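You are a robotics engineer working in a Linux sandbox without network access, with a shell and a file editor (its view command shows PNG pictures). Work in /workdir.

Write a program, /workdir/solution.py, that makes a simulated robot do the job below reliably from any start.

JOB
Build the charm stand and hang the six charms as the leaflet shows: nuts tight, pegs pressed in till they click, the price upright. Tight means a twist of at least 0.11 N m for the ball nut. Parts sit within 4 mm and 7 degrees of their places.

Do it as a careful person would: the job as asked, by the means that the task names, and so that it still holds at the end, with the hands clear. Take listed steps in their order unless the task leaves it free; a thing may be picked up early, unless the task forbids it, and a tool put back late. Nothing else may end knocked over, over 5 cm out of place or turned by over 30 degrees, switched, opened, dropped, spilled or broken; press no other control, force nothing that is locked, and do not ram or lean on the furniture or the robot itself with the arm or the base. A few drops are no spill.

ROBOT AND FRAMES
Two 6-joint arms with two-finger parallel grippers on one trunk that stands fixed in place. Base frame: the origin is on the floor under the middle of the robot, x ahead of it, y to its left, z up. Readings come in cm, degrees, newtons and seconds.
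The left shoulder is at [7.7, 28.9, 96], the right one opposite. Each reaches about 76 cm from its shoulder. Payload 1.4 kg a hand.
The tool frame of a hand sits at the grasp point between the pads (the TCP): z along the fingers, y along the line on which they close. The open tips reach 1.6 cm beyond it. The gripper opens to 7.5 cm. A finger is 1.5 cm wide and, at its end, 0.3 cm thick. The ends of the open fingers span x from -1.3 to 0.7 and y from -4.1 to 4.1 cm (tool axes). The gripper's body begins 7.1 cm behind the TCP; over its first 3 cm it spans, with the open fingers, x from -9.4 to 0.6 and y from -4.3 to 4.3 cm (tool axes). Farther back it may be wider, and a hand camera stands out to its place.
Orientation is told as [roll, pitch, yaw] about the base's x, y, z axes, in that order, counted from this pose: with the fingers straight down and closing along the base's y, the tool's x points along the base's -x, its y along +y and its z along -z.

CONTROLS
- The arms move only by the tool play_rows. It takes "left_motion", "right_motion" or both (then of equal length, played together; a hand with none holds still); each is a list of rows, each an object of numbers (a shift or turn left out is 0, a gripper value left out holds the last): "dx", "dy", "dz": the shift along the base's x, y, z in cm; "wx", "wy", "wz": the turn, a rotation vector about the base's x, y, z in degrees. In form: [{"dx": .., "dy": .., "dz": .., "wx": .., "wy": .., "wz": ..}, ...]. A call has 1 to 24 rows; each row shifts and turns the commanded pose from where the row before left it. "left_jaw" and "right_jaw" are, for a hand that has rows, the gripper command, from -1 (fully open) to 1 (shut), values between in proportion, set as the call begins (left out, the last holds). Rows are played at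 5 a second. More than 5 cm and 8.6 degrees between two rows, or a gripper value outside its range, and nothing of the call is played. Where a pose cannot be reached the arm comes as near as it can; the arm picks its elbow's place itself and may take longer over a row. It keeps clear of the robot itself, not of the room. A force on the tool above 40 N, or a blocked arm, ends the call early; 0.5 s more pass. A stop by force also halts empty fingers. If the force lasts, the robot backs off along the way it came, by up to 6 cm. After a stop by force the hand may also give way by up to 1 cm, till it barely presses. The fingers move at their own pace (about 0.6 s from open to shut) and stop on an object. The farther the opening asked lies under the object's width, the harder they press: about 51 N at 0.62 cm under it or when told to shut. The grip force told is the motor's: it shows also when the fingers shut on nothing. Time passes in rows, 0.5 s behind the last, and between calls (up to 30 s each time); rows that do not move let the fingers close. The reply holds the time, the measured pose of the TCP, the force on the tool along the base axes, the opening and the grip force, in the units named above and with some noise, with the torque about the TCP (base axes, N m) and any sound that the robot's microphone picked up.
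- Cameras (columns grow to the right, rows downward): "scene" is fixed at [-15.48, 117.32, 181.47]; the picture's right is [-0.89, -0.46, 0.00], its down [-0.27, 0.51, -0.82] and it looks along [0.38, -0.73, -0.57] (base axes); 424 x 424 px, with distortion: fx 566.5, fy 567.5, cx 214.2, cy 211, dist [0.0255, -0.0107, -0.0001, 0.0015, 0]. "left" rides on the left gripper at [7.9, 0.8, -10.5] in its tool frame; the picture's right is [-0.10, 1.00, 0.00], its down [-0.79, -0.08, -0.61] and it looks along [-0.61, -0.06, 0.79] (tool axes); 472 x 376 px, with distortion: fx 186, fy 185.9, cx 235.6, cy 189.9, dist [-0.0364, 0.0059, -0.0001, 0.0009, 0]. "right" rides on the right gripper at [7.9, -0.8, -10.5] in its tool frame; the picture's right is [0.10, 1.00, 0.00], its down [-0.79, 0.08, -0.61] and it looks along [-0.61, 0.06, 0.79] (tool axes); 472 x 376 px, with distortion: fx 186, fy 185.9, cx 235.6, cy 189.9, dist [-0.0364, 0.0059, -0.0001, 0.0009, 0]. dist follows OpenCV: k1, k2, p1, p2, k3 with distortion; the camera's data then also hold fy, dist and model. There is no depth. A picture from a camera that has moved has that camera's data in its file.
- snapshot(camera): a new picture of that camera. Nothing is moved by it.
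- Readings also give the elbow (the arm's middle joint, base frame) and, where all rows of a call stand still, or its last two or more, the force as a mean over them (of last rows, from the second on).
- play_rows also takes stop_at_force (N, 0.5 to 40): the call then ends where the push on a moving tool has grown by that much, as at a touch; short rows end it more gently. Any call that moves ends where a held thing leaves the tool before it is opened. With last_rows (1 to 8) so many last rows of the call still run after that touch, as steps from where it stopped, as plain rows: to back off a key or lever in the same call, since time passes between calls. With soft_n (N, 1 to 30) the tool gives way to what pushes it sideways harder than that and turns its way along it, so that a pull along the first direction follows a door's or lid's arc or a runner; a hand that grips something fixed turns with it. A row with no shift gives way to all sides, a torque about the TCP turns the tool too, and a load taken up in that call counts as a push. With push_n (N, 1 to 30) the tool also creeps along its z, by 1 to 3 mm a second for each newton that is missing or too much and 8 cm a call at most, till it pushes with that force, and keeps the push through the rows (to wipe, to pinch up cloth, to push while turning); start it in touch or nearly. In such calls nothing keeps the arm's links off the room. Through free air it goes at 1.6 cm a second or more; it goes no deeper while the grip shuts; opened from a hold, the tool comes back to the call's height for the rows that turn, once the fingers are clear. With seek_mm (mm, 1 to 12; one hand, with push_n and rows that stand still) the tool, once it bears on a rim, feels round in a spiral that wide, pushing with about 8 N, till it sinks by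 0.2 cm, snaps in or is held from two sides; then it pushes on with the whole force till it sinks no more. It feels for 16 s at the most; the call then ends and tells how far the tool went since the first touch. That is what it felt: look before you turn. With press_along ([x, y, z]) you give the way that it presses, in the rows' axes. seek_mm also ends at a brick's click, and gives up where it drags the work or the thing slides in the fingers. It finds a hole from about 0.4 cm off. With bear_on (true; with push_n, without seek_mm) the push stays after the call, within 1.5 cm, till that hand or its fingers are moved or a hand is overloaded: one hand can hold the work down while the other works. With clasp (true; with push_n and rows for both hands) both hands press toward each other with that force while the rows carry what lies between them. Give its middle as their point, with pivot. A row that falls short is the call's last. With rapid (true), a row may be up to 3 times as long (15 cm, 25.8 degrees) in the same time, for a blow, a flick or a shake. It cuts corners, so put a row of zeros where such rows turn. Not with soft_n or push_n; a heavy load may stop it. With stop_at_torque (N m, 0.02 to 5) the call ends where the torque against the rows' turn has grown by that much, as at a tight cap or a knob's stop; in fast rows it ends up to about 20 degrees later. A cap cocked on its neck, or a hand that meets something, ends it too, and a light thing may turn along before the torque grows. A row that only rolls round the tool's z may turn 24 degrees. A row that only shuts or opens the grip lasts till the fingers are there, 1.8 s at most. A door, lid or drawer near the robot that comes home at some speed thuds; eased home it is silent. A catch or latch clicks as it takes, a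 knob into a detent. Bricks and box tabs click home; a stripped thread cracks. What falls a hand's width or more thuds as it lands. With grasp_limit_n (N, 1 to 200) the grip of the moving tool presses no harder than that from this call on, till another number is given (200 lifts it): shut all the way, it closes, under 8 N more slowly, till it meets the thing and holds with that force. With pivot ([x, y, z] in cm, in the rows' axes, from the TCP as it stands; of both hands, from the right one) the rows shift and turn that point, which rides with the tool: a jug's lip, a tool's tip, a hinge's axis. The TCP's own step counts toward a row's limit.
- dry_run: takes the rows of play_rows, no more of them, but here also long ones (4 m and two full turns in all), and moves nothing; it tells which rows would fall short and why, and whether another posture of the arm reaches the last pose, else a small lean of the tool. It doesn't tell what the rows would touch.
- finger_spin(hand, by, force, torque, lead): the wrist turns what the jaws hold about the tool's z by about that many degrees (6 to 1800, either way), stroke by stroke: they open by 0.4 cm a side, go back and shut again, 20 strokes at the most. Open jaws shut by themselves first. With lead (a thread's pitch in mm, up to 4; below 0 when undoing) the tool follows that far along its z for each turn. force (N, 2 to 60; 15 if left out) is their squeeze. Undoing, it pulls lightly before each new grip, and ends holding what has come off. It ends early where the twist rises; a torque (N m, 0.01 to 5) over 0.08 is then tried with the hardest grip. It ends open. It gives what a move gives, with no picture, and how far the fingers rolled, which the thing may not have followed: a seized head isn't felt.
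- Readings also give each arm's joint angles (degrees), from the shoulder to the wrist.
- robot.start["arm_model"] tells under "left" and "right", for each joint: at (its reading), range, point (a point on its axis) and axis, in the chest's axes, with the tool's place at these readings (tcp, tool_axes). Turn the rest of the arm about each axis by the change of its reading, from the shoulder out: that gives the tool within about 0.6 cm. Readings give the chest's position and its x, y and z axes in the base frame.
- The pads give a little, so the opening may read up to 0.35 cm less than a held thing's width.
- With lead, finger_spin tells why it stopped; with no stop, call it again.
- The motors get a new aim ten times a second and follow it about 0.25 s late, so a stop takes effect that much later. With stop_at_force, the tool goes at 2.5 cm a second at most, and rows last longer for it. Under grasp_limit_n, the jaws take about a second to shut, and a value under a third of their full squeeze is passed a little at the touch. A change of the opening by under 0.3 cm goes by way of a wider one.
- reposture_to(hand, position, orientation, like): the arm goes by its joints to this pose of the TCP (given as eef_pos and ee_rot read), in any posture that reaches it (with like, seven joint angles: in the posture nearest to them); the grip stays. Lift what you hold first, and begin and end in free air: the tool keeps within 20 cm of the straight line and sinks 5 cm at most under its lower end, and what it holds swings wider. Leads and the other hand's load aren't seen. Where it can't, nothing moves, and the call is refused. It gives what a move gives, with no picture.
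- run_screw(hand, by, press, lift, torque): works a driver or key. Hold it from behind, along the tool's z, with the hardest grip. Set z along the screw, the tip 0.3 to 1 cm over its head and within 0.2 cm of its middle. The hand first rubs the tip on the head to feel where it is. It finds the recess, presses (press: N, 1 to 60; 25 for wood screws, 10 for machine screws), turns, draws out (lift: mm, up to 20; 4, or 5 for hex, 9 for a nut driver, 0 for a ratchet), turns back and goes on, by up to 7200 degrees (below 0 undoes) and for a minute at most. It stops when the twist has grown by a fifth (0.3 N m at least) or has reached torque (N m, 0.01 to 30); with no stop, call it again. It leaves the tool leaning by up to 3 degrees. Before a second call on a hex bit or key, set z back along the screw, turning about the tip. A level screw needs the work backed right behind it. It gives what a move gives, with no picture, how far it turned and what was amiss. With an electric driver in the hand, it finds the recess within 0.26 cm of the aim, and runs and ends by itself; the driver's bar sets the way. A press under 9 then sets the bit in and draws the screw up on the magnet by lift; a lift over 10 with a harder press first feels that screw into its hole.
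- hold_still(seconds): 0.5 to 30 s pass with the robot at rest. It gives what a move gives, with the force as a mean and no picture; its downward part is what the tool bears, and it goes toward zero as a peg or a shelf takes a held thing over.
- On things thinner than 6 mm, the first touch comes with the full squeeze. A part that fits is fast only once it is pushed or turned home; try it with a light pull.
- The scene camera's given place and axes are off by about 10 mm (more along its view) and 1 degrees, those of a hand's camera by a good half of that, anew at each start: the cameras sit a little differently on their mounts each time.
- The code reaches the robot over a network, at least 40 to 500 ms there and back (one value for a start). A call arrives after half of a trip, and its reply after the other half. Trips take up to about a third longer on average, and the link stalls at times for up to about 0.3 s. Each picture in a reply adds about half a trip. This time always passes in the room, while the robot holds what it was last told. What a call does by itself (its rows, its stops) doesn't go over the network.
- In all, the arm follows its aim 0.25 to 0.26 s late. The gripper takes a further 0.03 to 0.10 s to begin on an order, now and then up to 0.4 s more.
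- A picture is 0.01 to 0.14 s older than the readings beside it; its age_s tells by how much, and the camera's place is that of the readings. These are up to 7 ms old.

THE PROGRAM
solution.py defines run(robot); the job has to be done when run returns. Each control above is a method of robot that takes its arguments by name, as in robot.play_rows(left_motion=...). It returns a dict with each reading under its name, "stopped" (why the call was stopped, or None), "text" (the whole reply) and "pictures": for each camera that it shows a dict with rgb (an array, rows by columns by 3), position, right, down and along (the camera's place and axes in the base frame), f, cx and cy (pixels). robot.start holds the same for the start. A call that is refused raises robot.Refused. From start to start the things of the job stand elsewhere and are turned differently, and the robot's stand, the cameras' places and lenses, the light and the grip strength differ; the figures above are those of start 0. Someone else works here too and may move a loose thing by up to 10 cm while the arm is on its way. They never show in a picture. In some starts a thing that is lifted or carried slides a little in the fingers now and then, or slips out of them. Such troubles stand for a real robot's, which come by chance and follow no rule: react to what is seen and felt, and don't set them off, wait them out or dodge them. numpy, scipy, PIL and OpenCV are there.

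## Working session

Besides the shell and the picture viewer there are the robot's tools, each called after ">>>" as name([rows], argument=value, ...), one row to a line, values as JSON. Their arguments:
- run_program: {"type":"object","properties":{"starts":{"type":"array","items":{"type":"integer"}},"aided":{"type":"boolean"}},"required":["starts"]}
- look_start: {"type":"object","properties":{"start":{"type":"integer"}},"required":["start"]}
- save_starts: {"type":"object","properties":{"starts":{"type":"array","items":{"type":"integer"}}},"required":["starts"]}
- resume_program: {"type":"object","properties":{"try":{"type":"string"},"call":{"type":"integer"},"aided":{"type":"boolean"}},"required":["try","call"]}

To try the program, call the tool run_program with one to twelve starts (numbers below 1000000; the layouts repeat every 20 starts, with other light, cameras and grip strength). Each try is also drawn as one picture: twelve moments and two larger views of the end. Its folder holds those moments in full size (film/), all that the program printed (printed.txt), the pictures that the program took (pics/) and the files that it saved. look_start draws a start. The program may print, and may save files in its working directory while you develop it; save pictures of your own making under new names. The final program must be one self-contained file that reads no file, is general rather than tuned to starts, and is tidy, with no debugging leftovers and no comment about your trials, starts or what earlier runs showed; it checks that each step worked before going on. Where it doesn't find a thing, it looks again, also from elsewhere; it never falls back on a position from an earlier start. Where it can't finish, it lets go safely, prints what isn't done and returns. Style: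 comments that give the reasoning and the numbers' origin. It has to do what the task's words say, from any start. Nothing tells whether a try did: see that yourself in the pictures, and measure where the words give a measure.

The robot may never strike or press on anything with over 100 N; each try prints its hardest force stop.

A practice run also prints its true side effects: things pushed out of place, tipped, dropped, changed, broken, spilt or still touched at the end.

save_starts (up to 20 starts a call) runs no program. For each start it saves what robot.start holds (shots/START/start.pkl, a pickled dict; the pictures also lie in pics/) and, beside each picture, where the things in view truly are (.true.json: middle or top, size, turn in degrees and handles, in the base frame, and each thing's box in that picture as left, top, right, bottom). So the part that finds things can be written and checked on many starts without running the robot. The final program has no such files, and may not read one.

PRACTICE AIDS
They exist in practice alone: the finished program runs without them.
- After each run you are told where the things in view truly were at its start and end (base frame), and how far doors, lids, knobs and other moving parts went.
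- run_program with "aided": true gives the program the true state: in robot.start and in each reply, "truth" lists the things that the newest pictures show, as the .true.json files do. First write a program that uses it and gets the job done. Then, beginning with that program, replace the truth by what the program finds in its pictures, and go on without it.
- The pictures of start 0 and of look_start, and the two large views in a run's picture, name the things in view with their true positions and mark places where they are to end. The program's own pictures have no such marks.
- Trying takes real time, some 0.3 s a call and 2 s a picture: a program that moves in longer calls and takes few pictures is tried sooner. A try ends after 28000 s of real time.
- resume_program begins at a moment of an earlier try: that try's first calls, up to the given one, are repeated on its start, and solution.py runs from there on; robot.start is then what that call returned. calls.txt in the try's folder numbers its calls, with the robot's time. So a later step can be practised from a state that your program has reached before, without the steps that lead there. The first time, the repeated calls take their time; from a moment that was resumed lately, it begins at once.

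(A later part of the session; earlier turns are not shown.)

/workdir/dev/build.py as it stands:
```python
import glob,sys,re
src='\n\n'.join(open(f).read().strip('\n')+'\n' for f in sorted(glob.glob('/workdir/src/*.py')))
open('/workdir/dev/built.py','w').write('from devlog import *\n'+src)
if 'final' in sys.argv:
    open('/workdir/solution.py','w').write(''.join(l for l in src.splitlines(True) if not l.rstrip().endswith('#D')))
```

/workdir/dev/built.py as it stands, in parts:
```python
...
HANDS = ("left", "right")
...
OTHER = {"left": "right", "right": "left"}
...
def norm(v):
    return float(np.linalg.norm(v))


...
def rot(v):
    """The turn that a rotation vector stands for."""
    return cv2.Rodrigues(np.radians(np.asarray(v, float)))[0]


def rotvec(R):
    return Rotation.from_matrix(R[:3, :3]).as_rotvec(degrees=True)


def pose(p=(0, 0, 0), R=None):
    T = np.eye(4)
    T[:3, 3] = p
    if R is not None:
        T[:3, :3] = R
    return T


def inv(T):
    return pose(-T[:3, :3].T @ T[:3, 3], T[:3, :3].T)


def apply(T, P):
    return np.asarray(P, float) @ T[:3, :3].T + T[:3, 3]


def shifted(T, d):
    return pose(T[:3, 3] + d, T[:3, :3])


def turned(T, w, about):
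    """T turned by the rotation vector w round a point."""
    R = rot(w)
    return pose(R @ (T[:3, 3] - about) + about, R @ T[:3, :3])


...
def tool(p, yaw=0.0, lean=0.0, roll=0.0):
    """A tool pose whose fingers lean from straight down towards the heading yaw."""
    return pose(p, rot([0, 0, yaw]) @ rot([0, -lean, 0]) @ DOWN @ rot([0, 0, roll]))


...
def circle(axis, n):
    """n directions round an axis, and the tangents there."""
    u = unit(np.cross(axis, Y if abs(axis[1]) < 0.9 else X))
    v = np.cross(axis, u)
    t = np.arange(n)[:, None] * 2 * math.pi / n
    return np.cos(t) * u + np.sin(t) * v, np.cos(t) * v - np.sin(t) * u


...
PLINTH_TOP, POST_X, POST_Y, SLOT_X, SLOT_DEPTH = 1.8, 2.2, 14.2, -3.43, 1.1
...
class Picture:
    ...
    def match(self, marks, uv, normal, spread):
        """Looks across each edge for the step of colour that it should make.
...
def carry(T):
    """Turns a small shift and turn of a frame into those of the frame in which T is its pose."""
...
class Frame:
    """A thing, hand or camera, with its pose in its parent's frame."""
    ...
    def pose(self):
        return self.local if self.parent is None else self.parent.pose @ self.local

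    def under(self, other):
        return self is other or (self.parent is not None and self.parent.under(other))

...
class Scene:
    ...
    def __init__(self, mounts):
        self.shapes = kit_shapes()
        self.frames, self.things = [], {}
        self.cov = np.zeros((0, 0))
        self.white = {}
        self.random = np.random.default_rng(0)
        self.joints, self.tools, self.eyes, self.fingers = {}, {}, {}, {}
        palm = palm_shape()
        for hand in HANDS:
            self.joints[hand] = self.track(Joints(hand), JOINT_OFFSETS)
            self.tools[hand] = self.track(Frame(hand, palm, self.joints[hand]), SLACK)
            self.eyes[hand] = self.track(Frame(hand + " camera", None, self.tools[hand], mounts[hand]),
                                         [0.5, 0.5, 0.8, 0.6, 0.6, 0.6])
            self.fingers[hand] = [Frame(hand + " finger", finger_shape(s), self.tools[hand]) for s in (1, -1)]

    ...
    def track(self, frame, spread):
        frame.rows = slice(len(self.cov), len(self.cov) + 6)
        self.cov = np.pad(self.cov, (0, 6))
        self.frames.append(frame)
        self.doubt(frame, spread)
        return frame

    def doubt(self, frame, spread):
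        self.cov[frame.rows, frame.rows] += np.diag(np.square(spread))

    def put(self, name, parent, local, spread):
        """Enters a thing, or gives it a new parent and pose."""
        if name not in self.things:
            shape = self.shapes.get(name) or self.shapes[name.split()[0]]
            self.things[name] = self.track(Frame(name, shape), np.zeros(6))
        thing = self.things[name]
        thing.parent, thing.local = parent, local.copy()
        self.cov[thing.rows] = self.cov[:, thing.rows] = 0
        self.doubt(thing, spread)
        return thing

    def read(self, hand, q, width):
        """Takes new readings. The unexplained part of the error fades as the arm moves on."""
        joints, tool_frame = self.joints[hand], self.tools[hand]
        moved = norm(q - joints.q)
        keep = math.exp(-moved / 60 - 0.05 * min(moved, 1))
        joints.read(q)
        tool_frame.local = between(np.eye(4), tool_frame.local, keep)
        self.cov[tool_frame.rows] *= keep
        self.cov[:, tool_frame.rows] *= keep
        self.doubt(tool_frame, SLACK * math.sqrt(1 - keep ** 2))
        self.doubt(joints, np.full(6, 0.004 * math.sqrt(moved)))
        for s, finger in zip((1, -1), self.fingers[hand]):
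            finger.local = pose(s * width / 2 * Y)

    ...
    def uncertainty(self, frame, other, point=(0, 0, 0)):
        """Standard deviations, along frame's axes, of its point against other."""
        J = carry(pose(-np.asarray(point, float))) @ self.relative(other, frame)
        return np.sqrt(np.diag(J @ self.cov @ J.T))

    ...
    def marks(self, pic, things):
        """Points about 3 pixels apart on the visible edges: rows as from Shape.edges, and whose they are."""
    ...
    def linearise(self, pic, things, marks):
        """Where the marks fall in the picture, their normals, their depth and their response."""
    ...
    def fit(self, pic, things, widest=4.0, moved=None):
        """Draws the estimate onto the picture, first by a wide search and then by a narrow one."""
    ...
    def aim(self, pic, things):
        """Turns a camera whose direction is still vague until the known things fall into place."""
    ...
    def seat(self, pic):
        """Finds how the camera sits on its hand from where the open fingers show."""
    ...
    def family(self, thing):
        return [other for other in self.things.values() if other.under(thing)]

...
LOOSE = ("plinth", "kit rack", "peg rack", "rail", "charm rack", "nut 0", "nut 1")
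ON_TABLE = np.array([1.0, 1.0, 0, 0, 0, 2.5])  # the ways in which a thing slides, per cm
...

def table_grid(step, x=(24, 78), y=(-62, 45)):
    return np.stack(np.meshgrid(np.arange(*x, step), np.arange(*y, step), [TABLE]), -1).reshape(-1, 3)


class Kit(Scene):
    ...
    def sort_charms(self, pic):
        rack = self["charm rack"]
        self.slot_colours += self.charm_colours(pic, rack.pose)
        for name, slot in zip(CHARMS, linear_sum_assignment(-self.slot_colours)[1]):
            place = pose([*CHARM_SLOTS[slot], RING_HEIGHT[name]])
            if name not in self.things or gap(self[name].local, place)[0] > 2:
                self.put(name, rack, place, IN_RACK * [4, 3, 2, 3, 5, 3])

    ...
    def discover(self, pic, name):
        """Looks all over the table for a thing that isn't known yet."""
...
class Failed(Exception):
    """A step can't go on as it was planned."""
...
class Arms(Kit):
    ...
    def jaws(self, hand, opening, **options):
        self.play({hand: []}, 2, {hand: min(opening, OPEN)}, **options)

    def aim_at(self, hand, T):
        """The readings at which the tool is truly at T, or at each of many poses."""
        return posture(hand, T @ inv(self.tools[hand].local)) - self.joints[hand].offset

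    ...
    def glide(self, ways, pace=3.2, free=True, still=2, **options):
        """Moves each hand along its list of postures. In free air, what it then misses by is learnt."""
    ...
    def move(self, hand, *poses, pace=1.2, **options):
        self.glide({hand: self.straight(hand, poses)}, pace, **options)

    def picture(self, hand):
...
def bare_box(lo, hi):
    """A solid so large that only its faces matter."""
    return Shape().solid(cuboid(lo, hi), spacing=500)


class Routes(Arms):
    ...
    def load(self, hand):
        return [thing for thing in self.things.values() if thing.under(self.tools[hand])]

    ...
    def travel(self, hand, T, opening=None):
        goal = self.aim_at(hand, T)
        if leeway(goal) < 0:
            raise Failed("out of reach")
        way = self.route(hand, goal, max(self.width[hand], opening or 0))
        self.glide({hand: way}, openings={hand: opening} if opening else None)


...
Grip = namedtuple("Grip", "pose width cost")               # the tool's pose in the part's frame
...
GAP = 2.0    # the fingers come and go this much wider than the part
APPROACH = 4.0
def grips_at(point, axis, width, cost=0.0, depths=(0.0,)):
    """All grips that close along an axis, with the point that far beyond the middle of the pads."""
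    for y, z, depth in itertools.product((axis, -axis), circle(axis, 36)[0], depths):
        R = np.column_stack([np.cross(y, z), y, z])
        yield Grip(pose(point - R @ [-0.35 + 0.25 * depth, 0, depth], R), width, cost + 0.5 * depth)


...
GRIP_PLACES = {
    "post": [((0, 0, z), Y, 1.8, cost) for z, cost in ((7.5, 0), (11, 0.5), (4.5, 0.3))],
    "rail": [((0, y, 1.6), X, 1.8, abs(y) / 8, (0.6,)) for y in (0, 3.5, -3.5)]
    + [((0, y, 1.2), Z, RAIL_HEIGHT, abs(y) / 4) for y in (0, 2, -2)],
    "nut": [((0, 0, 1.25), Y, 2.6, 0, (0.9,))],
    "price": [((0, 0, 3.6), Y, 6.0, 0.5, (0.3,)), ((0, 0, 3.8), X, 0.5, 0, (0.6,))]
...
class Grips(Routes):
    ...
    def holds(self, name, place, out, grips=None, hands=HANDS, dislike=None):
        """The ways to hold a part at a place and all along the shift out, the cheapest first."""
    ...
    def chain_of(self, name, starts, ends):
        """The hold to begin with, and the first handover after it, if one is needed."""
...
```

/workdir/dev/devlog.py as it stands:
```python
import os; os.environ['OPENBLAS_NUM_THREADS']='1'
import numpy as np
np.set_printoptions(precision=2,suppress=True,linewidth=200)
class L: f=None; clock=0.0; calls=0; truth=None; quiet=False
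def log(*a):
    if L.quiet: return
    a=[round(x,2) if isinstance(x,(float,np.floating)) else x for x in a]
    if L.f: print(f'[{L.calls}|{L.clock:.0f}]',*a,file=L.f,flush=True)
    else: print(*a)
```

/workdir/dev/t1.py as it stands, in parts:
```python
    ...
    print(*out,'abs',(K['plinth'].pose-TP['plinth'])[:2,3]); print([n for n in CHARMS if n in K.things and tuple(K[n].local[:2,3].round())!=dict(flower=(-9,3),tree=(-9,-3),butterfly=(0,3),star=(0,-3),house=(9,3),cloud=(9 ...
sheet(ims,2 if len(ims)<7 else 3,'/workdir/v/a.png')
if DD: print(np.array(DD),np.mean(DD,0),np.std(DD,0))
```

```bash
cd /workdir; python3 - <<'E'
s=open('src/60_grips.py').read()
s=s.replace('''[((0, 0, z), Y, 1.8, cost) for z, cost in ((7.5, 0), (11, 0.5), (4.5, 0.3))]''','''[((0, 0, z), Y, 1.8, cost, (0.0, 0.8)) for z, cost in ((4, 0), (5.5, 0), (7.5, 0.2), (11.7, 0.6))]''')
s=s.replace('''"nut": [((0, 0, 1.25), Y, 2.6, 0, (0.9,))]''','''"nut": [((0, 0, 1.3), Y, 2.6, 0, (1.1,))]''')
s=s.replace("[-0.35 + 0.25 * depth, 0, depth]","[-0.35 + 0.45 * depth, 0, depth]")
open('src/60_grips.py','w').write(s)
s=open('src/45_finding.py').read()
s=s.replace("x=(24, 78), y=(-62, 45)","x=(14, 80), y=(-72, 48)")
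open('src/45_finding.py','w').write(s)
E
cat > src/65_looking.py <<'E'
# ---------------------------------------------------------------- looking round

# Where the hands look from, as TCP, heading and lean: first from over the table's near
# edge, then to the sides and down behind the racks.
VIEWS = [("left", (30, 22, 104), -10, 25), ("right", (30, -22, 104), 5, 25),
         ("right", (27, -36, 104), -35, 15), ("left", (36, 30, 104), 5, 5),
         ("right", (36, -14, 104), 0, 0), ("left", (52, 24, 106), -5, 20), ("left", (36, 8, 104), -35, 10),
         ("right", (48, -28, 106), 0, 15), ("right", (20, -42, 104), -60, 5), ("left", (56, 34, 104), -15, 35)]


class Looking(Grips):
    """Finds the kit and keeps up with it."""

    def __init__(self, robot):
        super().__init__(robot)
        self.seated = set()

    def look(self, hand, wanted=()):
        """Takes a picture, searches it for the wanted things and corrects the estimate by it."""
        pic = self.picture(hand)
        if hand not in self.seated and self.width[hand] > 7 and self.seat(pic):
            self.seated.add(hand)
        moved = np.zeros(0)
        loose = [self[name] for name in LOOSE if name in self.things]
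        if loose and self.uncertainty(loose[0], self.eyes[hand])[3:].max() > 1.5:
            moved = self.aim(pic, list(self.things.values()))
        for name in wanted:
            self.discover(pic, name)
        self.fit(pic, list(self.things.values()), moved=np.pad(moved, (0, len(self.cov) - len(moved))))
        show(self, pic)  #D
        return pic

    def park(self, hand, view=None):
        _, place, yaw, lean = view or VIEWS[HANDS.index(hand)]
        self.travel(hand, tool(place, yaw, lean))

    def survey(self):
        """Looks from one place after another until each loose thing has been found and seen again."""
        proof = dict.fromkeys(LOOSE, 0)
        self.glide({hand: [self.aim_at(hand, tool(*view))] for hand, *view in VIEWS[:2]})
        for i, view in enumerate(VIEWS * 2):
            if i > 1:
                self.park(view[0], view)
            pic = self.look(view[0], [name for name in LOOSE if name not in self.things])
            for name in [name for name in LOOSE if name in self.things and self[name].seen > 8]:
                proof[name] += 1 if self[name].agreement > 0.5 else -1 if self[name].agreement < 0.25 else 0
                if proof[name] < 1 and self[name].agreement < 0.25:
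                    self.forget(name)
                    proof[name] = 0
            if "charm rack" in self.things:
                self.sort_charms(pic)
            if i > 2 and min(proof.values()) > 1:
                break
        log("survey", i, proof)  #D
        if "plinth" in self.things:
            # The leaflet leans back from 6 cm or more behind the plinth's middle.
            self.fixed.append((bare_box((0, -17, 0), (3, 17, 25)), self["plinth"].pose @ pose(6.5 * X, rot(15 * Y))))
        missing = [name for name in LOOSE if name not in self.things]
        if missing:
            raise Failed("not found: " + ", ".join(missing))
E
python3 - <<'E'
s=open('/workdir/src/40_vision.py').read()
s=s.replace('''    def read(self, hand, q, width):''','''    def forget(self, name):
        for thing in self.family(self[name]):
            self.lost[thing.name] = self.things.pop(thing.name)

    def read(self, hand, q, width):''')
s=s.replace('''            self.things[name] = self.track(Frame(name, shape), np.zeros(6))''','''            self.things[name] = self.lost.pop(name, None) or self.track(Frame(name, shape), np.zeros(6))''')
s=s.replace("self.frames, self.things = [], {}","self.frames, self.things, self.lost = [], {}, {}")
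open('/workdir/src/40_vision.py','w').write(s)
E
cat >> dev/devlog.py <<'E'
import cv2,pickle,time
L.n=0
def show(K,pic,sc=2):
    if L.quiet: return
    L.n+=1
    log('LOOK',L.n,pic.hand,' '.join(f'{t.name.replace(" ","")}:{t.agreement:.2f}/{t.seen}' for t in K.things.values() if t.seen>5 and (t.agreement<0.6 or t.under(K.tools['left']) or t.under(K.tools['right']))))
    if not L.f: return
    im=cv2.resize((pic.rgb[:,:,::-1]*255).astype(np.uint8),None,fx=sc,fy=sc,interpolation=cv2.INTER_CUBIC)
    th=list(K.things.values())+K.fingers['left']+K.fingers['right']; m=K.marks(pic,th)
    if len(m):
        uv,n,_,_=K.linearise(pic,th,m); o,w,v=pic.match(m,uv,n,np.ones(len(m)))
        for u,k,ww,vv in zip(uv,m[:,11],w,v): cv2.circle(im,tuple(np.int32((u+.5)*sc*16-8)),9,(0,255,0) if ww>.2 else (0,0,255) if vv and k==0 else (255,128,0),-1,cv2.LINE_AA,4)
    os.makedirs('o',exist_ok=True); cv2.imwrite(f'o/{L.n}.jpg',im[::-1,::-1],[cv2.IMWRITE_JPEG_QUALITY,88])
class Spy:
    """Counts and logs the robot's calls."""
    def __init__(s,robot): s.r=robot; s.start=robot.start; s.Refused=robot.Refused; s.last=robot.start; L.truth=robot.start.get('truth')
    def __getattr__(s,name):
        def call(**k):
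            try: r=getattr(s.r,name)(**k)
            except s.Refused as e: log('REFUSED',name,str(e)[:200]); raise
            L.calls+=1; L.clock=r.get('clock',L.clock); L.truth=r.get('truth') or L.truth
            if 'clock' in r: s.last=r
            extra=[l for l in r['text'].split('\n') if l and not l.startswith(('clock','left','right','chest'))]
            if extra and name!='snapshot': log('  !!',name,' | '.join(extra)[:400])
            return r
        return call
def save(K,tag):
    r=K.robot; K.robot=None; pickle.dump((K,L.calls,L.n),open(f'ck_{tag}.pkl','wb')); K.robot=r; log('CHECKPOINT',tag,'call',L.calls)
def begin(robot,cls,ck=None):
    L.f=open('log.txt','w')
    if not ck: return cls(Spy(robot))
    K,L.calls,L.n=pickle.load(open('/workdir/runs/'+ck+'.pkl','rb')); K.robot=Spy(robot); K.__class__=cls; return K
def truth(name): return [(t['centre'],t['yaw'],t['tilt']) for t in L.truth or [] if name in t['name']]
E
cat > src/70_handling.py <<'E'
# ---------------------------------------------------------------- taking and passing parts

LIFT = 3.5 * Z  # frees every part from its rack


class Handling(Looking):
    """Picks parts up and passes them from hand to hand."""

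    def holder(self, name):
        return next((hand for hand in HANDS if self[name].parent is self.tools[hand]), None)

    def root(self, thing):
        return thing if thing.parent is None else self.root(thing.parent)

    def jostle(self, thing, by):
        """Allows for a thing's having been pushed, with all that it stands on."""
        if self.root(thing).name in LOOSE:
            self.doubt(self.root(thing), ON_TABLE * by)

    def settle(self, hand, T, within, tries=3, point=(0, 0, 0)):
        """Goes to T, and again while the tool's point comes to rest too far off."""
        for _ in range(tries):
            self.move(hand, T)
            if norm(apply(self.tools[hand].pose, point) - apply(T, point)) < within:
                return

    def clasp(self, name, hand, grip):
        """Shuts the fingers on a part, which then rides on this hand."""
        self.jaws(hand, 0)
        log("  clasp", name, hand, self.width[hand], "of", grip.width)  #D
        if not grip.width - 0.5 < self.width[hand] < grip.width + 0.5 or self.width[hand] < 0.12:
            return False
        self.jostle(self[name], 0.2)
        # The pads have squared the part and brought it to their middle.
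        G = inv(self[name].pose) @ self.tools[hand].pose
        axis = grip.pose[:3, 1]
        G = turned(G, np.degrees(np.cross(G[:3, 1], axis)), G[:3, 3])
        G = shifted(G, axis * (axis @ (grip.pose[:3, 3] - G[:3, 3])))
        self.put(name, self.tools[hand], inv(G), np.zeros(6))
        self.loosen(name, 1)
        return True

    def loosen(self, name, by):
        """Allows for a held part's having slid or swivelled between the pads."""
        thing = self[name]
        A = carry(inv(thing.local)) * [0.15, 0.04, 0.15, 0.7, 2.0, 0.7] * by
        self.cov[thing.rows, thing.rows] += A @ A.T

    def reach_in(self, name, hand, grip, approach):
        """Brings the open hand round a part, by way of a look from the shift approach."""
        def target():
            return self[name].pose @ grip.pose

        self.travel(hand, shifted(target(), approach), grip.width + GAP)
        self.look(hand)
        self.move(hand, shifted(target(), 0.5 * approach))
        self.look(hand)
        self.settle(hand, target(), 0.3)
        log("  at grip", (inv(target()) @ self.tools[hand].pose)[:3, 3], rotvec(inv(target()) @ self.tools[hand].pose))  #D

    def pick(self, name, hold):
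        hand, grip = hold.hand, hold.grip._replace(pose=hold.turn @ hold.grip.pose)
        self.reach_in(name, hand, grip, hold.approach)
        if not self.clasp(name, hand, grip):
            raise Failed("missed it")
        self.move(hand, shifted(self.tools[hand].pose, LIFT))
        self.look(hand)

    def hand_over(self, name, grip, place):
        giver = self.holder(name)
        taker = OTHER[giver]
        self.travel(giver, place @ inv(self[name].local))
        self.reach_in(name, taker, grip, -APPROACH * (place @ grip.pose)[:3, 2])
        if not self.clasp(name, taker, grip):
            raise Failed("missed it")
        self.jaws(giver, self.width[giver] + GAP)
        self.move(giver, self.tools[giver].pose @ pose(-APPROACH * Z))
        self.look(taker)
        self.park(giver)
E
cat > solution.py <<'E'
import sys; sys.path.insert(0,'/workdir/dev')
from built import *
def run(robot):
    K=begin(robot,Handling); K.survey(); save(K,'survey')
    n='post 0'; P=K['plinth']; goal=lambda:P.pose@pose([POST_X,POST_Y,1.8])
    A=K.holds(n,K[n].pose,LIFT); B=K.holds(n,goal(),3.5*Z)
    a,_,_=K.chain_of(n,A,B); h=a.hand; log(a.grip.pose[:3,3],a.grip.pose[:3,2]); K.pick(n,a); log(truth('post'))
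    g=Grip(inv(K[n].local),1.8,0); b=K.holds(n,goal(),3.5*Z,[g],[h])[0]
    K[n].local=K[n].local@inv(b.turn); 
    tgt=lambda d:shifted(goal(),d*Z)@inv(K[n].local)
    def rel(): r=inv(goal())@K[n].pose; return apply(r,[0,0,-1.6])+[0,0,0],rotvec(r)
    K.travel(h,tgt(3.5)); K.look(h); log(rel(),K.uncertainty(K[n],P,(0,0,-1.6)),truth('post'),truth('plinth'))
    for i in range(3):
        K.move(h,tgt(2.2)); log('  pre',rel()); K.look(h); log(rel(),K.uncertainty(K[n],P,(0,0,-1.6)),truth('post'),truth('plinth'))
    save(K,'hover')
    for i in range(14):
        K.move(h,tgt(0.7),free=False); r=rel(); K.look(h); log('PECK',r,rel()[0],truth('post')[0],truth('plinth'))
        K.move(h,tgt(2.2)); log('   up',rel())
E
python3 dev/build.py; cd dev; python3 t2.py 0 14 | grep -v "^peg"
```

```text
start 0 [65.1 -6.6] 1
post 0     picks L 32 R  0 places L 46 R 24 0.7s left c0.2 w1.8 y1 l60 r0 -> c0.2 y1 l60 r0 0.7s
post 1     picks L 32 R  0 places L  0 R 46 0.3s FAILED 1.1s
rail       picks L 23 R 12 places L 26 R 36 0.5s left c1.7 w1.8 y-91 l0 r0 HAND w2.4 y-19 l90 r-90  0.5s
nut 0      picks L 18 R  2 places L 12 R 12 0.2s left c1.6 w2.6 y-60 l50 r0 -> c1.8 y-14 l50 r-0 0.2s
nut 1      picks L 15 R  0 places L  0 R 12 0.1s FAILED 0.4s
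price      picks L 58 R  3 places L  0 R  2 0.3s right c2.4 w6.0 y1 l60 r0 HAND w0.5 y-89 l150 r180 DOUBLE 0.4s
star       picks L  0 R 10 places L 10 R 10 0.2s right c0.3 w2.8 y-5 l60 r-0 -> c1.4 y1 l60 r0 0.2s
flower     picks L  0 R 14 places L 10 R 12 0.3s right c0.3 w2.8 y-5 l60 r0 -> c1.7 y1 l60 r0 0.3s
cloud      picks L  0 R  4 places L 10 R 10 0.2s right c0.3 w2.8 y-5 l50 r0 -> c1.7 y1 l50 r0 0.2s
butterfly  picks L  0 R 10 places L  8 R 12 0.1s right c0.3 w2.8 y-5 l60 r0 -> c1.7 y1 l60 r0 0.1s
tree       picks L  0 R 14 places L  2 R 12 0.1s right c0.3 w2.8 y-5 l50 r0 -> c1.7 y1 l50 r0 0.1s
house      picks L  0 R  6 places L  0 R 12 0.1s right c0.3 w2.8 y-5 l50 r0 -> c1.7 y1 l50 r0 0.1s
header     picks L 24 R  0 places L  0 R  0 0.3s FAILED 0.3s
start 14 [55.5 -4.7] 1
post 0     picks L 44 R  0 places L 50 R 42 0.7s left c0.2 w1.8 y-1 l60 r0 -> c0.2 y1 l60 r0 0.7s
post 1     picks L 80 R  8 places L  2 R 48 0.5s right c1.9 w1.8 y-1 l80 r-0 -> c0.6 y1 l80 r-0 0.5s
rail       picks L 20 R 20 places L 33 R 22 0.5s right c1.7 w1.8 y-94 l0 r180 HAND w2.4 y1 l90 r90  0.5s
nut 0      picks L  4 R  0 places L 20 R 12 0.2s left c1.6 w2.6 y-35 l40 r0 -> c1.6 y1 l40 r0 0.2s
nut 1      picks L 18 R  6 places L 10 R 24 0.2s right c1.5 w2.6 y60 l30 r0 -> c1.5 y1 l30 r0 0.2s
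price      picks L 64 R  8 places L  2 R  2 0.4s left c1.1 w6.0 y-1 l40 r0 -> c0.8 y1 l40 r0 0.4s
star       picks L  0 R 14 places L 12 R 10 0.3s right c0.3 w2.8 y6 l50 r-0 -> c0.7 y1 l50 r0 0.3s
flower     picks L  0 R 16 places L 14 R 12 0.3s right c0.8 w2.8 y6 l40 r0 -> c1.7 y1 l40 r0 0.3s
cloud      picks L  0 R 10 places L 12 R 14 0.3s right c0.3 w2.8 y6 l50 r0 -> c1.7 y1 l50 r0 0.3s
butterfly  picks L  0 R 16 places L 10 R 12 0.2s right c0.3 w2.8 y6 l50 r-0 -> c1.7 y1 l50 r0 0.2s
tree       picks L  0 R 16 places L  8 R 14 0.2s right c0.3 w2.8 y6 l30 r-0 -> c1.7 y1 l30 r0 0.2s
house      picks L  0 R 12 places L  8 R 10 0.2s right c0.3 w2.8 y6 l50 r-0 -> c1.7 y1 l50 r0 0.2s
header     picks L 48 R  3 places L  1 R  0 0.4s right c0.2 w1.0 y89 l60 r0 HAND w1.0 y-89 l70 r0  0.4s
```

>>> run_program(starts=[14,0,7], aided=true)

```text
start 14: the program crashed; ended at 15 s after 9 calls; force stops 0; side effects: none; picture: runs/012_start14/film.png
truly, at the start (base frame, cm): stand plinth middle [55.5, -4.7, 74.9], turned -89.0 degrees; stand post middle [55.6, 26.2, 83.5], turned -91.0 degrees; stand post middle [55.4, 19.2, 83.5], turned -91.0 degrees; peg rail middle [31.1, -0.7, 75.2], turned -94.0 degrees; star charm middle [47.6, -38.8, 77.8], turned -84.0 degrees; flower charm middle [38.1, -34.1, 77.9], turned -84.0 degrees; cloud charm middle [56.6, -37.9, 77.5], turned -84.0 degrees; butterfly charm middle [47.1, -33.2, 77.8], turned -84.0 degrees; tree charm middle [38.7, -39.7, 77.8], turned -84.0 degrees; house charm middle [56.0, -32.4, 77.8], turned -84.0 degrees; header sign middle [47.0, 22.9, 77.9], turned -91.0 degrees; price board middle [39.0, 23.0, 77.7], turned -91.0 degrees; ball nut middle [66.6, 21.8, 75.2], turned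 55.0 degrees; ball nut middle [29.5, 24.9, 75.2], turned 180.0 degrees; charm peg middle [38.4, -1.9, 75.8], turned -73.0 degrees; charm peg middle [39.5, -5.8, 75.8], turned -73.0 degrees
truly, at the end (base frame, cm): stand plinth middle [55.5, -4.7, 74.9], turned -89.0 degrees; stand post middle [55.6, 26.2, 83.5], turned -91.0 degrees; stand post middle [55.4, 19.2, 83.5], turned -91.0 degrees; peg rail middle [31.1, -0.7, 75.2], turned -94.0 degrees; star charm middle [47.6, -38.8, 77.8], turned -84.0 degrees; flower charm middle [38.1, -34.1, 77.9], turned -84.0 degrees; cloud charm middle [56.6, -37.9, 77.5], turned -84.0 degrees; butterfly charm middle [47.1, -33.2, 77.8], turned -84.0 degrees; tree charm middle [38.7, -39.7, 77.8], turned -84.0 degrees; house charm middle [56.0, -32.4, 77.8], turned -84.0 degrees; header sign middle [47.0, 22.9, 77.9], turned -91.0 degrees; price board middle [39.0, 23.0, 77.7], turned -91.0 degrees; ball nut middle [66.6, 21.8, 75.2], turned 55.0 degrees; ball nut middle [29.5, 24.9, 75.2], turned 180.0 degrees; charm peg middle [38.4, -1.9, 75.8], turned -73.0 degrees; charm peg middle [39.5, -5.8, 75.8], turned -73.0 degrees
Traceback (most recent call last):
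  File "solution.py", line 4, in run
    K=begin(robot,Handling); K.survey(); save(K,'survey')
                             ~~~~~~~~^^
  File "/workdir/dev/built.py", line 1422, in survey
    self.park(view[0], view)
    ~~~~~~~~~^^^^^^^^^^^^^^^
  File "/workdir/dev/built.py", line 1414, in park
    self.travel(hand, tool(place, yaw, lean))
    ~~~~~~~~~~~^^^^^^^^^^^^^^^^^^^^^^^^^^^^^^
  File "/workdir/dev/built.py", line 1220, in travel
    raise Failed("out of reach")
built.Failed: out of reach

start 0: the program crashed; ended at 41 s after 29 calls; force stops 0; side effects: cs post0 is still touched; picture: runs/012_start0/film.png
truly, at the start (base frame, cm): stand plinth middle [65.1, -6.6, 74.9], turned -89.0 degrees; stand post middle [66.0, 23.4, 83.5], turned -89.0 degrees; stand post middle [66.1, 16.4, 83.5], turned -89.0 degrees; peg rail middle [41.6, 6.8, 75.2], turned -91.0 degrees; star charm middle [58.1, -34.5, 77.8], turned -95.0 degrees; flower charm middle [49.7, -28.1, 77.9], turned -95.0 degrees; cloud charm middle [67.1, -35.3, 77.5], turned -95.0 degrees; butterfly charm middle [58.6, -29.0, 77.8], turned -95.0 degrees; tree charm middle [49.2, -33.7, 77.8], turned -95.0 degrees; house charm middle [67.6, -29.8, 77.8], turned -95.0 degrees; header sign middle [57.6, 19.7, 77.9], turned -89.0 degrees; price board middle [49.6, 19.5, 77.7], turned -89.0 degrees; ball nut middle [39.8, 27.7, 75.2], turned 30.0 degrees; ball nut middle [54.6, 29.6, 75.2], turned 90.0 degrees; charm peg middle [49.6, 3.5, 75.8], turned -97.0 degrees; charm peg middle [49.1, -0.5, 75.8], turned -97.0 degrees
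truly, at the end (base frame, cm): stand plinth middle [65.0, -6.6, 74.9], turned -89.0 degrees; stand post middle [66.7, 7.6, 83.1], turned -89.0 degrees; stand post middle [66.0, 16.2, 83.5], turned -89.0 degrees; peg rail middle [41.6, 6.8, 75.2], turned -91.0 degrees; star charm middle [58.1, -34.5, 77.8], turned -95.0 degrees; flower charm middle [49.7, -28.1, 77.9], turned -95.0 degrees; cloud charm middle [67.1, -35.3, 77.5], turned -95.0 degrees; butterfly charm middle [58.6, -29.0, 77.8], turned -95.0 degrees; tree charm middle [49.2, -33.7, 77.8], turned -95.0 degrees; house charm middle [67.6, -29.8, 77.8], turned -95.0 degrees; header sign middle [57.5, 19.6, 77.9], turned -89.0 degrees; price board middle [49.5, 19.5, 77.7], turned -89.0 degrees; ball nut middle [39.8, 27.7, 75.2], turned 30.0 degrees; ball nut middle [54.6, 29.6, 75.2], turned 90.0 degrees; charm peg middle [49.6, 3.5, 75.8], turned -97.0 degrees; charm peg middle [49.1, -0.5, 75.8], turned -97.0 degrees
Traceback (most recent call last):
  File "solution.py", line 17, in run
    K.move(h,tgt(0.7),free=False); r=rel(); K.look(h); log('PECK',r,rel()[0],truth('post')[0],truth('plinth'))
    ~~~~~~^^^^^^^^^^^^^^^^^^^^^^^
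  File "/workdir/dev/built.py", line 1084, in move
    self.glide({hand: self.straight(hand, poses)}, pace, **options)
    ~~~~~~~~~~^^^^^^^^^^^^^^^^^^^^^^^^^^^^^^^^^^^^^^^^^^^^^^^^^^^^^
  File "/workdir/dev/built.py", line 1065, in glide
    self.play({hand: commands for hand, (commands, _) in leads.items()}, still, **options)
    ~~~~~~~~~^^^^^^^^^^^^^^^^^^^^^^^^^^^^^^^^^^^^^^^^^^^^^^^^^^^^^^^^^^^^^^^^^^^^^^^^^^^^^
  File "/workdir/dev/built.py", line 1027, in play
    reply = self.robot.play_rows(**{hand + "_motion": rows[hand][first:first + 24] for hand in rows}, **options)
  File "/workdir/dev/devlog.py", line 28, in call
    try: r=getattr(s.r,name)(**k)
           ~~~~~~~~~~~~~~~~~^^^^^
Refused: row 1 steps farther than a row can; nothing moved

start 7: the program ran to its end; ended at 89 s after 67 calls; force stops 0; side effects: cs post0 is still touched; picture: runs/012_start7/film.png
truly, at the start (base frame, cm): stand plinth middle [59.4, -3.0, 74.9], turned -99.0 degrees; stand post middle [61.7, 28.0, 83.5], turned -82.0 degrees; stand post middle [62.7, 21.1, 83.5], turned -82.0 degrees; peg rail middle [35.7, -9.3, 75.2], turned -83.0 degrees; star charm middle [51.5, -38.6, 77.8], turned -110.0 degrees; flower charm middle [44.9, -30.3, 77.9], turned -110.0 degrees; cloud charm middle [59.9, -41.6, 77.5], turned -110.0 degrees; butterfly charm middle [53.3, -33.3, 77.8], turned -110.0 degrees; tree charm middle [43.0, -35.6, 77.8], turned -110.0 degrees; house charm middle [61.8, -36.3, 77.8], turned -110.0 degrees; header sign middle [53.8, 23.4, 77.9], turned -82.0 degrees; price board middle [45.9, 22.2, 77.7], turned -82.0 degrees; ball nut middle [39.2, 22.3, 75.2], turned 5.0 degrees; ball nut middle [36.6, 31.7, 75.2], turned 99.0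 degrees; charm peg middle [43.7, 3.9, 75.8], turned -86.0 degrees; charm peg middle [44.0, -0.2, 75.8], turned -86.0 degrees
truly, at the end (base frame, cm): stand plinth middle [59.3, -3.0, 74.9], turned -98.0 degrees; stand post middle [63.6, 10.7, 84.2], turned -97.0 degrees; stand post middle [62.6, 20.8, 83.5], turned -83.0 degrees; peg rail middle [35.7, -9.3, 75.2], turned -83.0 degrees; star charm middle [51.5, -38.6, 77.8], turned -110.0 degrees; flower charm middle [44.9, -30.3, 77.9], turned -110.0 degrees; cloud charm middle [59.9, -41.6, 77.5], turned -110.0 degrees; butterfly charm middle [53.3, -33.3, 77.8], turned -110.0 degrees; tree charm middle [43.0, -35.6, 77.8], turned -110.0 degrees; house charm middle [61.8, -36.3, 77.8], turned -110.0 degrees; header sign middle [53.7, 23.2, 77.9], turned -83.0 degrees; price board middle [45.8, 22.2, 77.7], turned -83.0 degrees; ball nut middle [36.6, 31.7, 75.2], turned 99.0 degrees; charm peg middle [43.7, 3.9, 75.8], turned -86.0 degrees; charm peg middle [44.0, -0.2, 75.8], turned -86.0 degrees; charm peg middle [44.3, -4.4, 75.8], turned -86.0 degrees
```

```bash
cd /workdir; cut -c1-260 runs/012_start7/log.txt | grep -v search; tail -12 runs/012_start0/log.txt | cut -c1-260
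```

```text
[4|4] LOOK 1 left 
[5|4] LOOK 2 right 
[7|13] LOOK 3 right 
[9|16] LOOK 4 left 
[9|16] survey 3 {'plinth': 4, 'kit rack': 2, 'peg rack': 4, 'rail': 4, 'charm rack': 4, 'nut 0': 2, 'nut 1': 3}
[9|16] CHECKPOINT survey call 9
[9|16] [-0.17  0.    7.2 ] [ 0.87  0.   -0.5 ]
[11|21] LOOK 5 left 
[13|23] LOOK 6 left post0:0.14/7 post1:0.08/12
[14|25]   at grip [0.03 0.04 0.04] [-0.    0.08 -0.19]
[15|27]   clasp post 0 left 1.7 of 1.8
[17|28] LOOK 7 left post0:0.48/33
[17|28] [([61.3, 27.8, 86.0], -83.0, 1), ([62.6, 20.8, 83.5], -83.0, 0)]
[19|33] LOOK 8 left post0:0.45/49
[19|33] (array([-0.27,  0.41,  1.63]), array([ 0.62,  0.79, -0.42])) [0.13 0.02 0.04 0.19 1.12 0.46] [([63.7, 11.0, 86.0], -98.0, 1), ([62.6, 20.8, 83.5], -83.0, 0)] [([59.4, -3.0, 74.9], -99.0, 0)]
[20|35]   pre (array([-0.42, -0.01,  0.28]), array([ 0.09,  0.72, -0.08]))
[21|35] LOOK 9 left post0:0.48/48 post1:0.33/15
[21|35] (array([-0.36,  0.1 ,  0.26]), array([ 0.1 ,  0.75, -0.07])) [0.11 0.02 0.04 0.17 1.02 0.43] [([63.6, 10.8, 84.7], -97.0, 1), ([62.6, 20.8, 83.5], -83.0, 0)] [([59.4, -3.0, 74.9], -99.0, 0)]
[22|37]   pre (array([-0.21,  0.16,  0.63]), array([ 0.16,  0.4 , -0.14]))
[23|37] LOOK 10 left post0:0.46/52 post1:0.29/14
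[23|37] (array([-0.25,  0.07,  0.36]), array([ 0.08,  0.69, -0.13])) [0.1  0.02 0.03 0.15 0.88 0.41] [([63.6, 10.8, 84.8], -97.0, 0), ([62.6, 20.8, 83.5], -83.0, 0)] [([59.4, -3.0, 74.9], -99.0, 0)]
[24|38]   pre (array([0.12, 0.03, 0.74]), array([-0.02, -0.15,  0.02]))
[25|38] LOOK 11 left post0:0.47/49 post1:0.55/11
[25|38] (array([0.13, 0.1 , 0.65]), array([0.06, 0.01, 0.12])) [0.09 0.01 0.03 0.14 0.79 0.4 ] [([63.9, 10.8, 85.0], -97.0, 0), ([62.6, 20.8, 83.5], -83.0, 0)] [([59.4, -3.0, 74.9], -99.0, 0)]
[25|38] CHECKPOINT hover call 25
[27|40] LOOK 12 left post0:0.48/50
[27|40] PECK (array([ 0.63, -0.1 , -0.02]), array([-0.32, -1.45,  0.06])) [ 0.71 -0.01  0.12] ([64.2, 10.6, 84.5], -97.0, 2) [([59.4, -3.0, 74.9], -99.0, 0)]
[28|42]    up (array([ 0.13, -0.06,  0.58]), array([ 0.  , -0.26, -0.2 ]))
[30|44] LOOK 13 left post0:0.78/36
[30|44] PECK (array([-0.09,  0.03, -0.84]), array([-0.07,  0.13,  0.13])) [-0.07  0.01 -0.98] ([63.7, 10.7, 83.4], -97.0, 1) [([59.4, -3.0, 74.9], -99.0, 0)]
[31|46]    up (array([-0.21,  0.16,  0.23]), array([0.13, 0.66, 0.01]))
[33|48] LOOK 14 left post0:0.89/35
[33|48] PECK (array([-0.31, -0.04, -1.13]), array([ 0.06,  0.55, -0.07])) [-0.3   0.03 -1.21] ([63.6, 10.8, 83.1], -97.0, 0) [([59.4, -3.0, 74.9], -98.0, 0)]
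[34|50]    up (array([-0.37,  0.13,  0.15]), array([0.1 , 0.84, 0.  ]))
[36|51] LOOK 15 left post0:0.87/31
[36|51] PECK (array([-0.35,  0.24, -1.27]), array([0.05, 0.94, 0.11])) [-0.34  0.04 -1.36] ([63.6, 10.8, 83.0], -97.0, 0) [([59.3, -3.0, 74.9], -98.0, 0)]
[37|53]    up (array([-0.34,  0.05,  0.03]), array([ 0.09,  0.59, -0.15]))
[39|55] LOOK 16 left post0:0.87/31
[39|55] PECK (array([-0.39,  0.  , -1.22]), array([ 0.14,  0.88, -0.05])) [-0.38  0.05 -1.32] ([63.6, 10.8, 83.0], -97.0, 0) [([59.3, -3.0, 74.9], -98.0, 0)]
[40|57]    up (array([-0.41,  0.07, -0.07]), array([ 0.18,  1.07, -0.12]))
[42|58] LOOK 17 left post0:0.77/31
[42|58] PECK (array([-0.41,  0.07, -1.42]), array([ 0.07,  0.66, -0.09])) [-0.39  0.05 -1.45] ([63.5, 10.8, 82.9], -97.0, 0) [([59.3, -3.0, 74.9], -98.0, 0)]
[43|60]    up (array([-0.42,  0.06,  0.05]), array([ 0.14,  0.92, -0.15]))
[45|62] LOOK 18 left post0:0.89/38
[45|62] PECK (array([-0.47,  0.05, -1.17]), array([ 0.11,  1.01, -0.03])) [-0.45  0.06 -1.26] ([63.6, 10.8, 83.1], -97.0, 1) [([59.3, -3.0, 74.9], -98.0, 0)]
[46|64]    up (array([-0.41, -0.02, -0.12]), array([ 0.16,  0.77, -0.12]))
[48|65] LOOK 19 left post0:0.79/29
[48|65] PECK (array([-0.42, -0.05, -1.34]), array([ 0.08,  0.76, -0.08])) [-0.39  0.05 -1.43] ([63.6, 10.8, 82.9], -97.0, 0) [([59.3, -3.0, 74.9], -98.0, 0)]
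[49|67]    up (array([-0.37,  0.06,  0.09]), array([ 0.18,  0.6 , -0.01]))
[51|69] LOOK 20 left post0:0.83/35
[51|69] PECK (array([-0.25, -0.04, -1.02]), array([ 0.04,  0.49, -0.16])) [-0.19  0.02 -1.18] ([63.7, 10.7, 83.2], -97.0, 0) [([59.4, -3.0, 74.9], -99.0, 0)]
[52|71]    up (array([-0.18,  0.02,  0.35]), array([ 0.09,  0.16, -0.02]))
[54|73] LOOK 21 left post0:0.85/34 post1:0.59/37
[54|73] PECK (array([-0.27,  0.  , -1.09]), array([ 0.11,  0.55, -0.12])) [-0.25  0.03 -1.2 ] ([63.7, 10.7, 83.1], -97.0, 0) [([59.4, -3.0, 74.9], -99.0, 0)]
[55|75]    up (array([-0.25,  0.04,  0.23]), array([ 0.11,  0.35, -0.1 ]))
[57|76] LOOK 22 left post0:0.80/30
[57|76] PECK (array([-0.2 , -0.02, -1.17]), array([ 0.11,  0.45, -0.09])) [-0.16  0.03 -1.3 ] ([63.7, 10.7, 83.1], -97.0, 0) [([59.4, -3.0, 74.9], -99.0, 0)]
[58|78]    up (array([-0.24,  0.11,  0.23]), array([0.19, 0.28, 0.02]))
[60|80] LOOK 23 left post0:0.89/35
[60|80] PECK (array([-0.22,  0.06, -1.22]), array([0.18, 0.48, 0.03])) [-0.16  0.04 -1.35] ([63.8, 10.7, 83.0], -97.0, 0) [([59.4, -3.0, 74.9], -99.0, 0)]
[61|82]    up (array([-0.21,  0.02,  0.21]), array([ 0.2 ,  0.5 , -0.05]))
[63|83] LOOK 24 left post0:0.88/34
[63|83] PECK (array([-0.26,  0.09, -1.2 ]), array([0.24, 0.7 , 0.14])) [-0.23  0.05 -1.26] ([63.7, 10.7, 83.1], -97.0, 1) [([59.4, -3.0, 74.9], -98.0, 0)]
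[64|85]    up (array([-0.25, -0.01,  0.44]), array([0.3 , 0.54, 0.02]))
[66|87] LOOK 25 left post0:0.87/30
[66|87] PECK (array([-0.32,  0.13, -1.2 ]), array([ 0.08,  0.54, -0.02])) [-0.29  0.04 -1.29] ([63.6, 10.7, 83.1], -97.0, 1) [([59.3, -3.0, 74.9], -98.0, 0)]
[67|89]    up (array([-0.32,  0.02,  0.26]), array([0.22, 0.5 , 0.03]))
[21|33] (array([-0.08,  0.01,  0.34]), array([ 0.29, -0.6 , -0.03])) [0.13 0.02 0.08 0.16 1.17 0.75] [([66.7, 7.6, 84.0], -89.0, 3), ([66.0, 16.2, 83.5], -89.0, 0)] [([65.1, -6.6, 74.9], -89.0, 0)]
[22|35]   pre (array([-0.1 , -0.02,  0.42]), array([0.23, 0.41, 0.12]))
[23|35] LOOK 10 left post0:0.30/23 post1:0.31/32
[23|35] (array([-0.05, -0.04,  0.33]), array([ 0.19, -0.05,  0.06])) [0.11 0.02 0.07 0.15 1.09 0.75] [([66.8, 7.5, 84.0], -89.0, 3), ([66.0, 16.2, 83.5], -89.0, 0)] [([65.1, -6.6, 74.9], -89.0, 0)]
[24|37]   pre (array([ 0.01, -0.01,  0.78]), array([0.16, 0.03, 0.02]))
[25|37] LOOK 11 left post0:0.20/15 post1:0.28/32
[25|37] (array([-0.03, -0.04,  0.5 ]), array([ 0.2 , -0.21, -0.04])) [0.11 0.02 0.07 0.14 1.04 0.75] [([66.8, 7.6, 84.1], -89.0, 2), ([66.0, 16.2, 83.5], -89.0, 0)] [([65.1, -6.6, 74.9], -89.0, 0)]
[25|37] CHECKPOINT hover call 25
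[27|39] LOOK 12 left post0:0.90/10 post1:0.29/28
[27|39] PECK (array([-0.07, -0.05, -0.86]), array([ 0.06,  0.02, -0.09])) [ 0.03 -0.04 -0.76] ([66.8, 7.6, 82.9], -89.0, 2) [([65.1, -6.6, 74.9], -89.0, 0)]
[28|41]    up (array([-0.11, -0.01, -0.15]), array([ 0.17,  0.2 , -0.14]))
[28|41] REFUSED play_rows row 1 steps farther than a row can; nothing moved
```

```bash
cd /workdir; cat > dev/ov.py <<'E'
"""ov.py run cols scale n[:x0,y0,x1,y1] ... -> v/a.png"""
import sys,cv2,numpy as np,glob
run,cols,sc=sys.argv[1],int(sys.argv[2]),float(sys.argv[3]); ims=[]; crop=None
for a in sys.argv[4:]:
    n,*c=a.split(':'); r=run
    if '/' in n: r,n=n.split('/')
    im=cv2.imread(f'/workdir/runs/{r}/o/{n}.jpg')
    if c: crop=list(map(int,c[0].split(','))) if c[0] else None
    if crop: im=im[crop[1]:crop[3],crop[0]:crop[2]]
    im=cv2.resize(im,None,fx=sc,fy=sc,interpolation=cv2.INTER_AREA if sc<1 else cv2.INTER_CUBIC); cv2.putText(im,n,(4,16),0,.55,(0,255,255),2); ims.append(im)
H=max(i.shape[0] for i in ims); W=max(i.shape[1] for i in ims); ims=[np.pad(i,((0,H-i.shape[0]),(0,W-i.shape[1]),(0,0))) for i in ims]
ims+=[0*ims[0]]*(-len(ims)%cols); cv2.imwrite('/workdir/v/a.png',np.vstack([np.hstack(ims[i:i+cols]) for i in range(0,len(ims),cols)]))
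E
python3 dev/ov.py 012_start7 2 0.8 11 6 012_start0/11 012_start0/12
```

```text
(no output)
```

View /workdir/v/a.png

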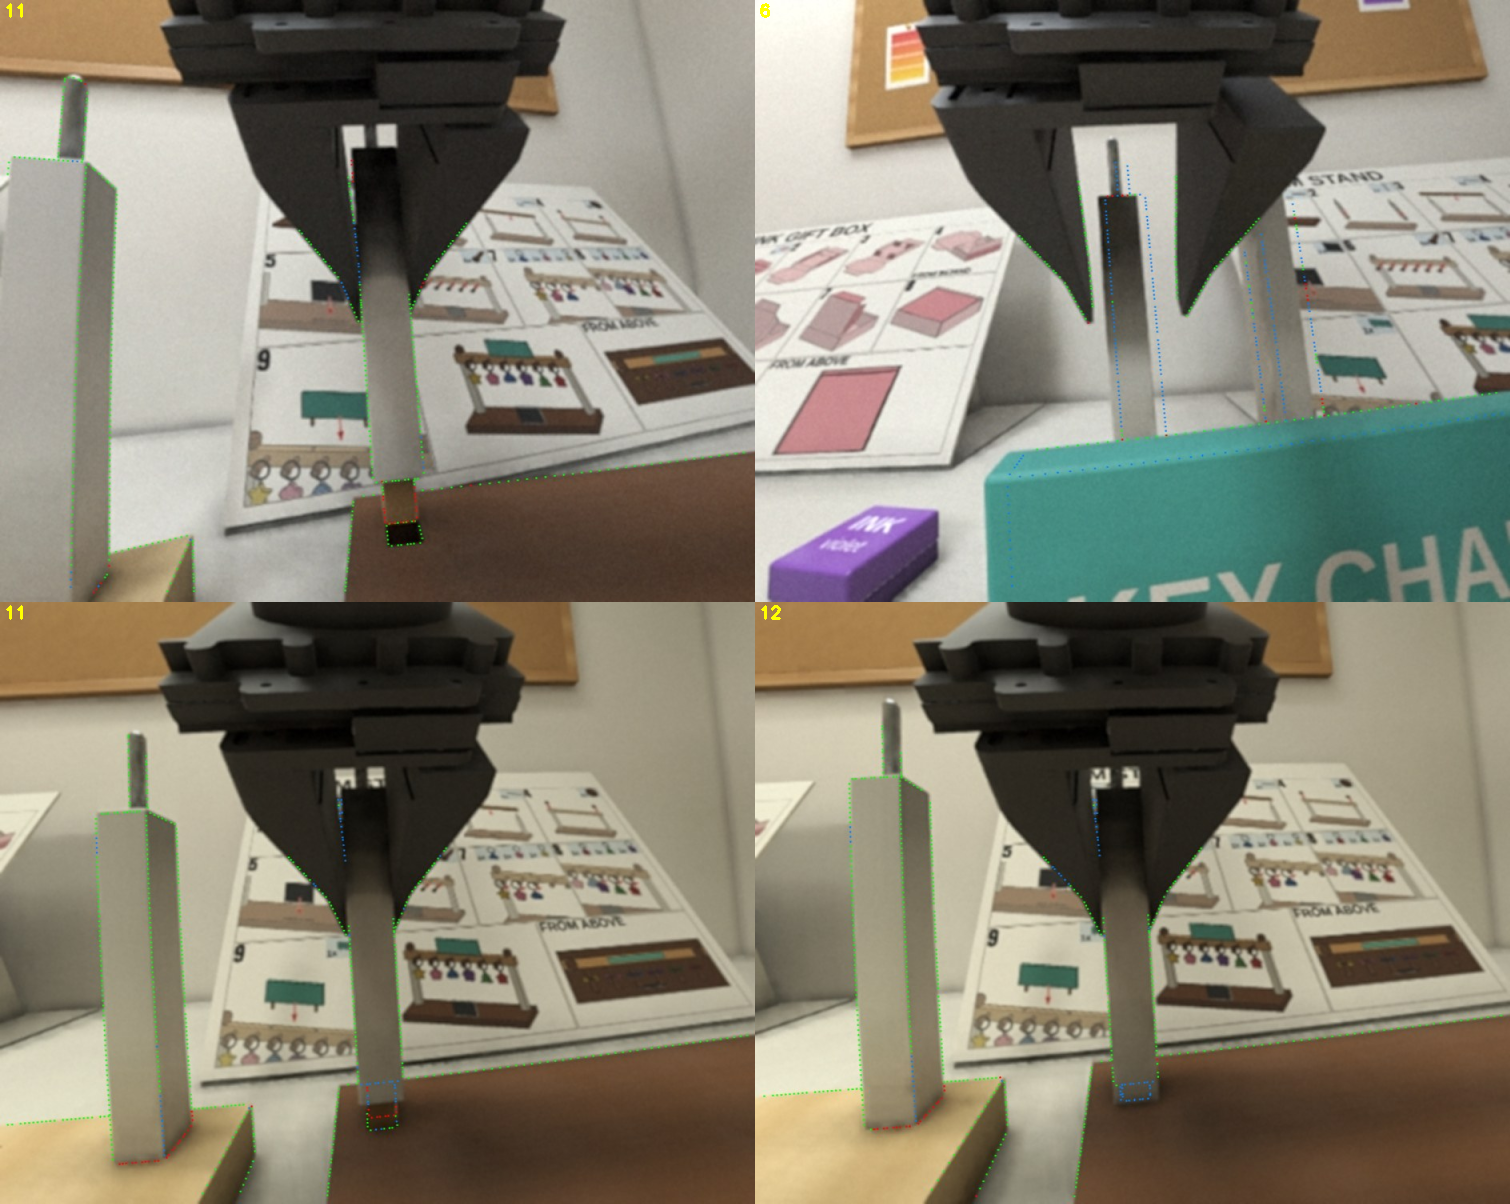

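```bash
cd /workdir; grep -v search runs/012_start0/log.txt | head -16 | cut -c1-220; python3 dev/ov.py 012_start0 3 0.6 5 6 7 012_start7/5 012_start7/7 012_start0/8
```

```text
[4|4] LOOK 1 left peg1:0.59/17
[5|4] LOOK 2 right peg0:0.53/19 peg5:0.56/18
[7|12] LOOK 3 right flower:0.50/12
[9|15] LOOK 4 left post0:0.57/7
[9|15] survey 3 {'plinth': 4, 'kit rack': 3, 'peg rack': 4, 'rail': 4, 'charm rack': 4, 'nut 0': 3, 'nut 1': 3}
[9|15] CHECKPOINT survey call 9
[9|15] [-0.17  0.    7.2 ] [ 0.87  0.   -0.5 ]
[11|20] LOOK 5 left 
[13|22] LOOK 6 left post0:0.16/50
[14|24]   at grip [ 0.09 -0.08 -0.03] [-0.05  0.43  0.05]
[15|26]   clasp post 0 left 1.72 of 1.8
[17|28] LOOK 7 left post0:0.14/28 post1:0.40/40
[17|28] [([65.5, 23.2, 85.1], -89.0, 6), ([66.0, 16.2, 83.5], -89.0, 0)]
[19|32] LOOK 8 left post0:0.31/29 post1:0.28/32
[19|32] (array([-0.19,  0.03,  1.19]), array([ 0.57, -0.2 , -0.2 ])) [0.14 0.02 0.09 0.19 1.27 0.76] [([66.6, 7.6, 84.8], -89.0, 4), ([66.0, 16.2, 83.5], -89.0, 0)] [([65.1, -6.6, 74.9], -89.0, 0)]
[20|33]   pre (array([-0.17, -0.01,  0.45]), array([0.17, 0.11, 0.06]))
```

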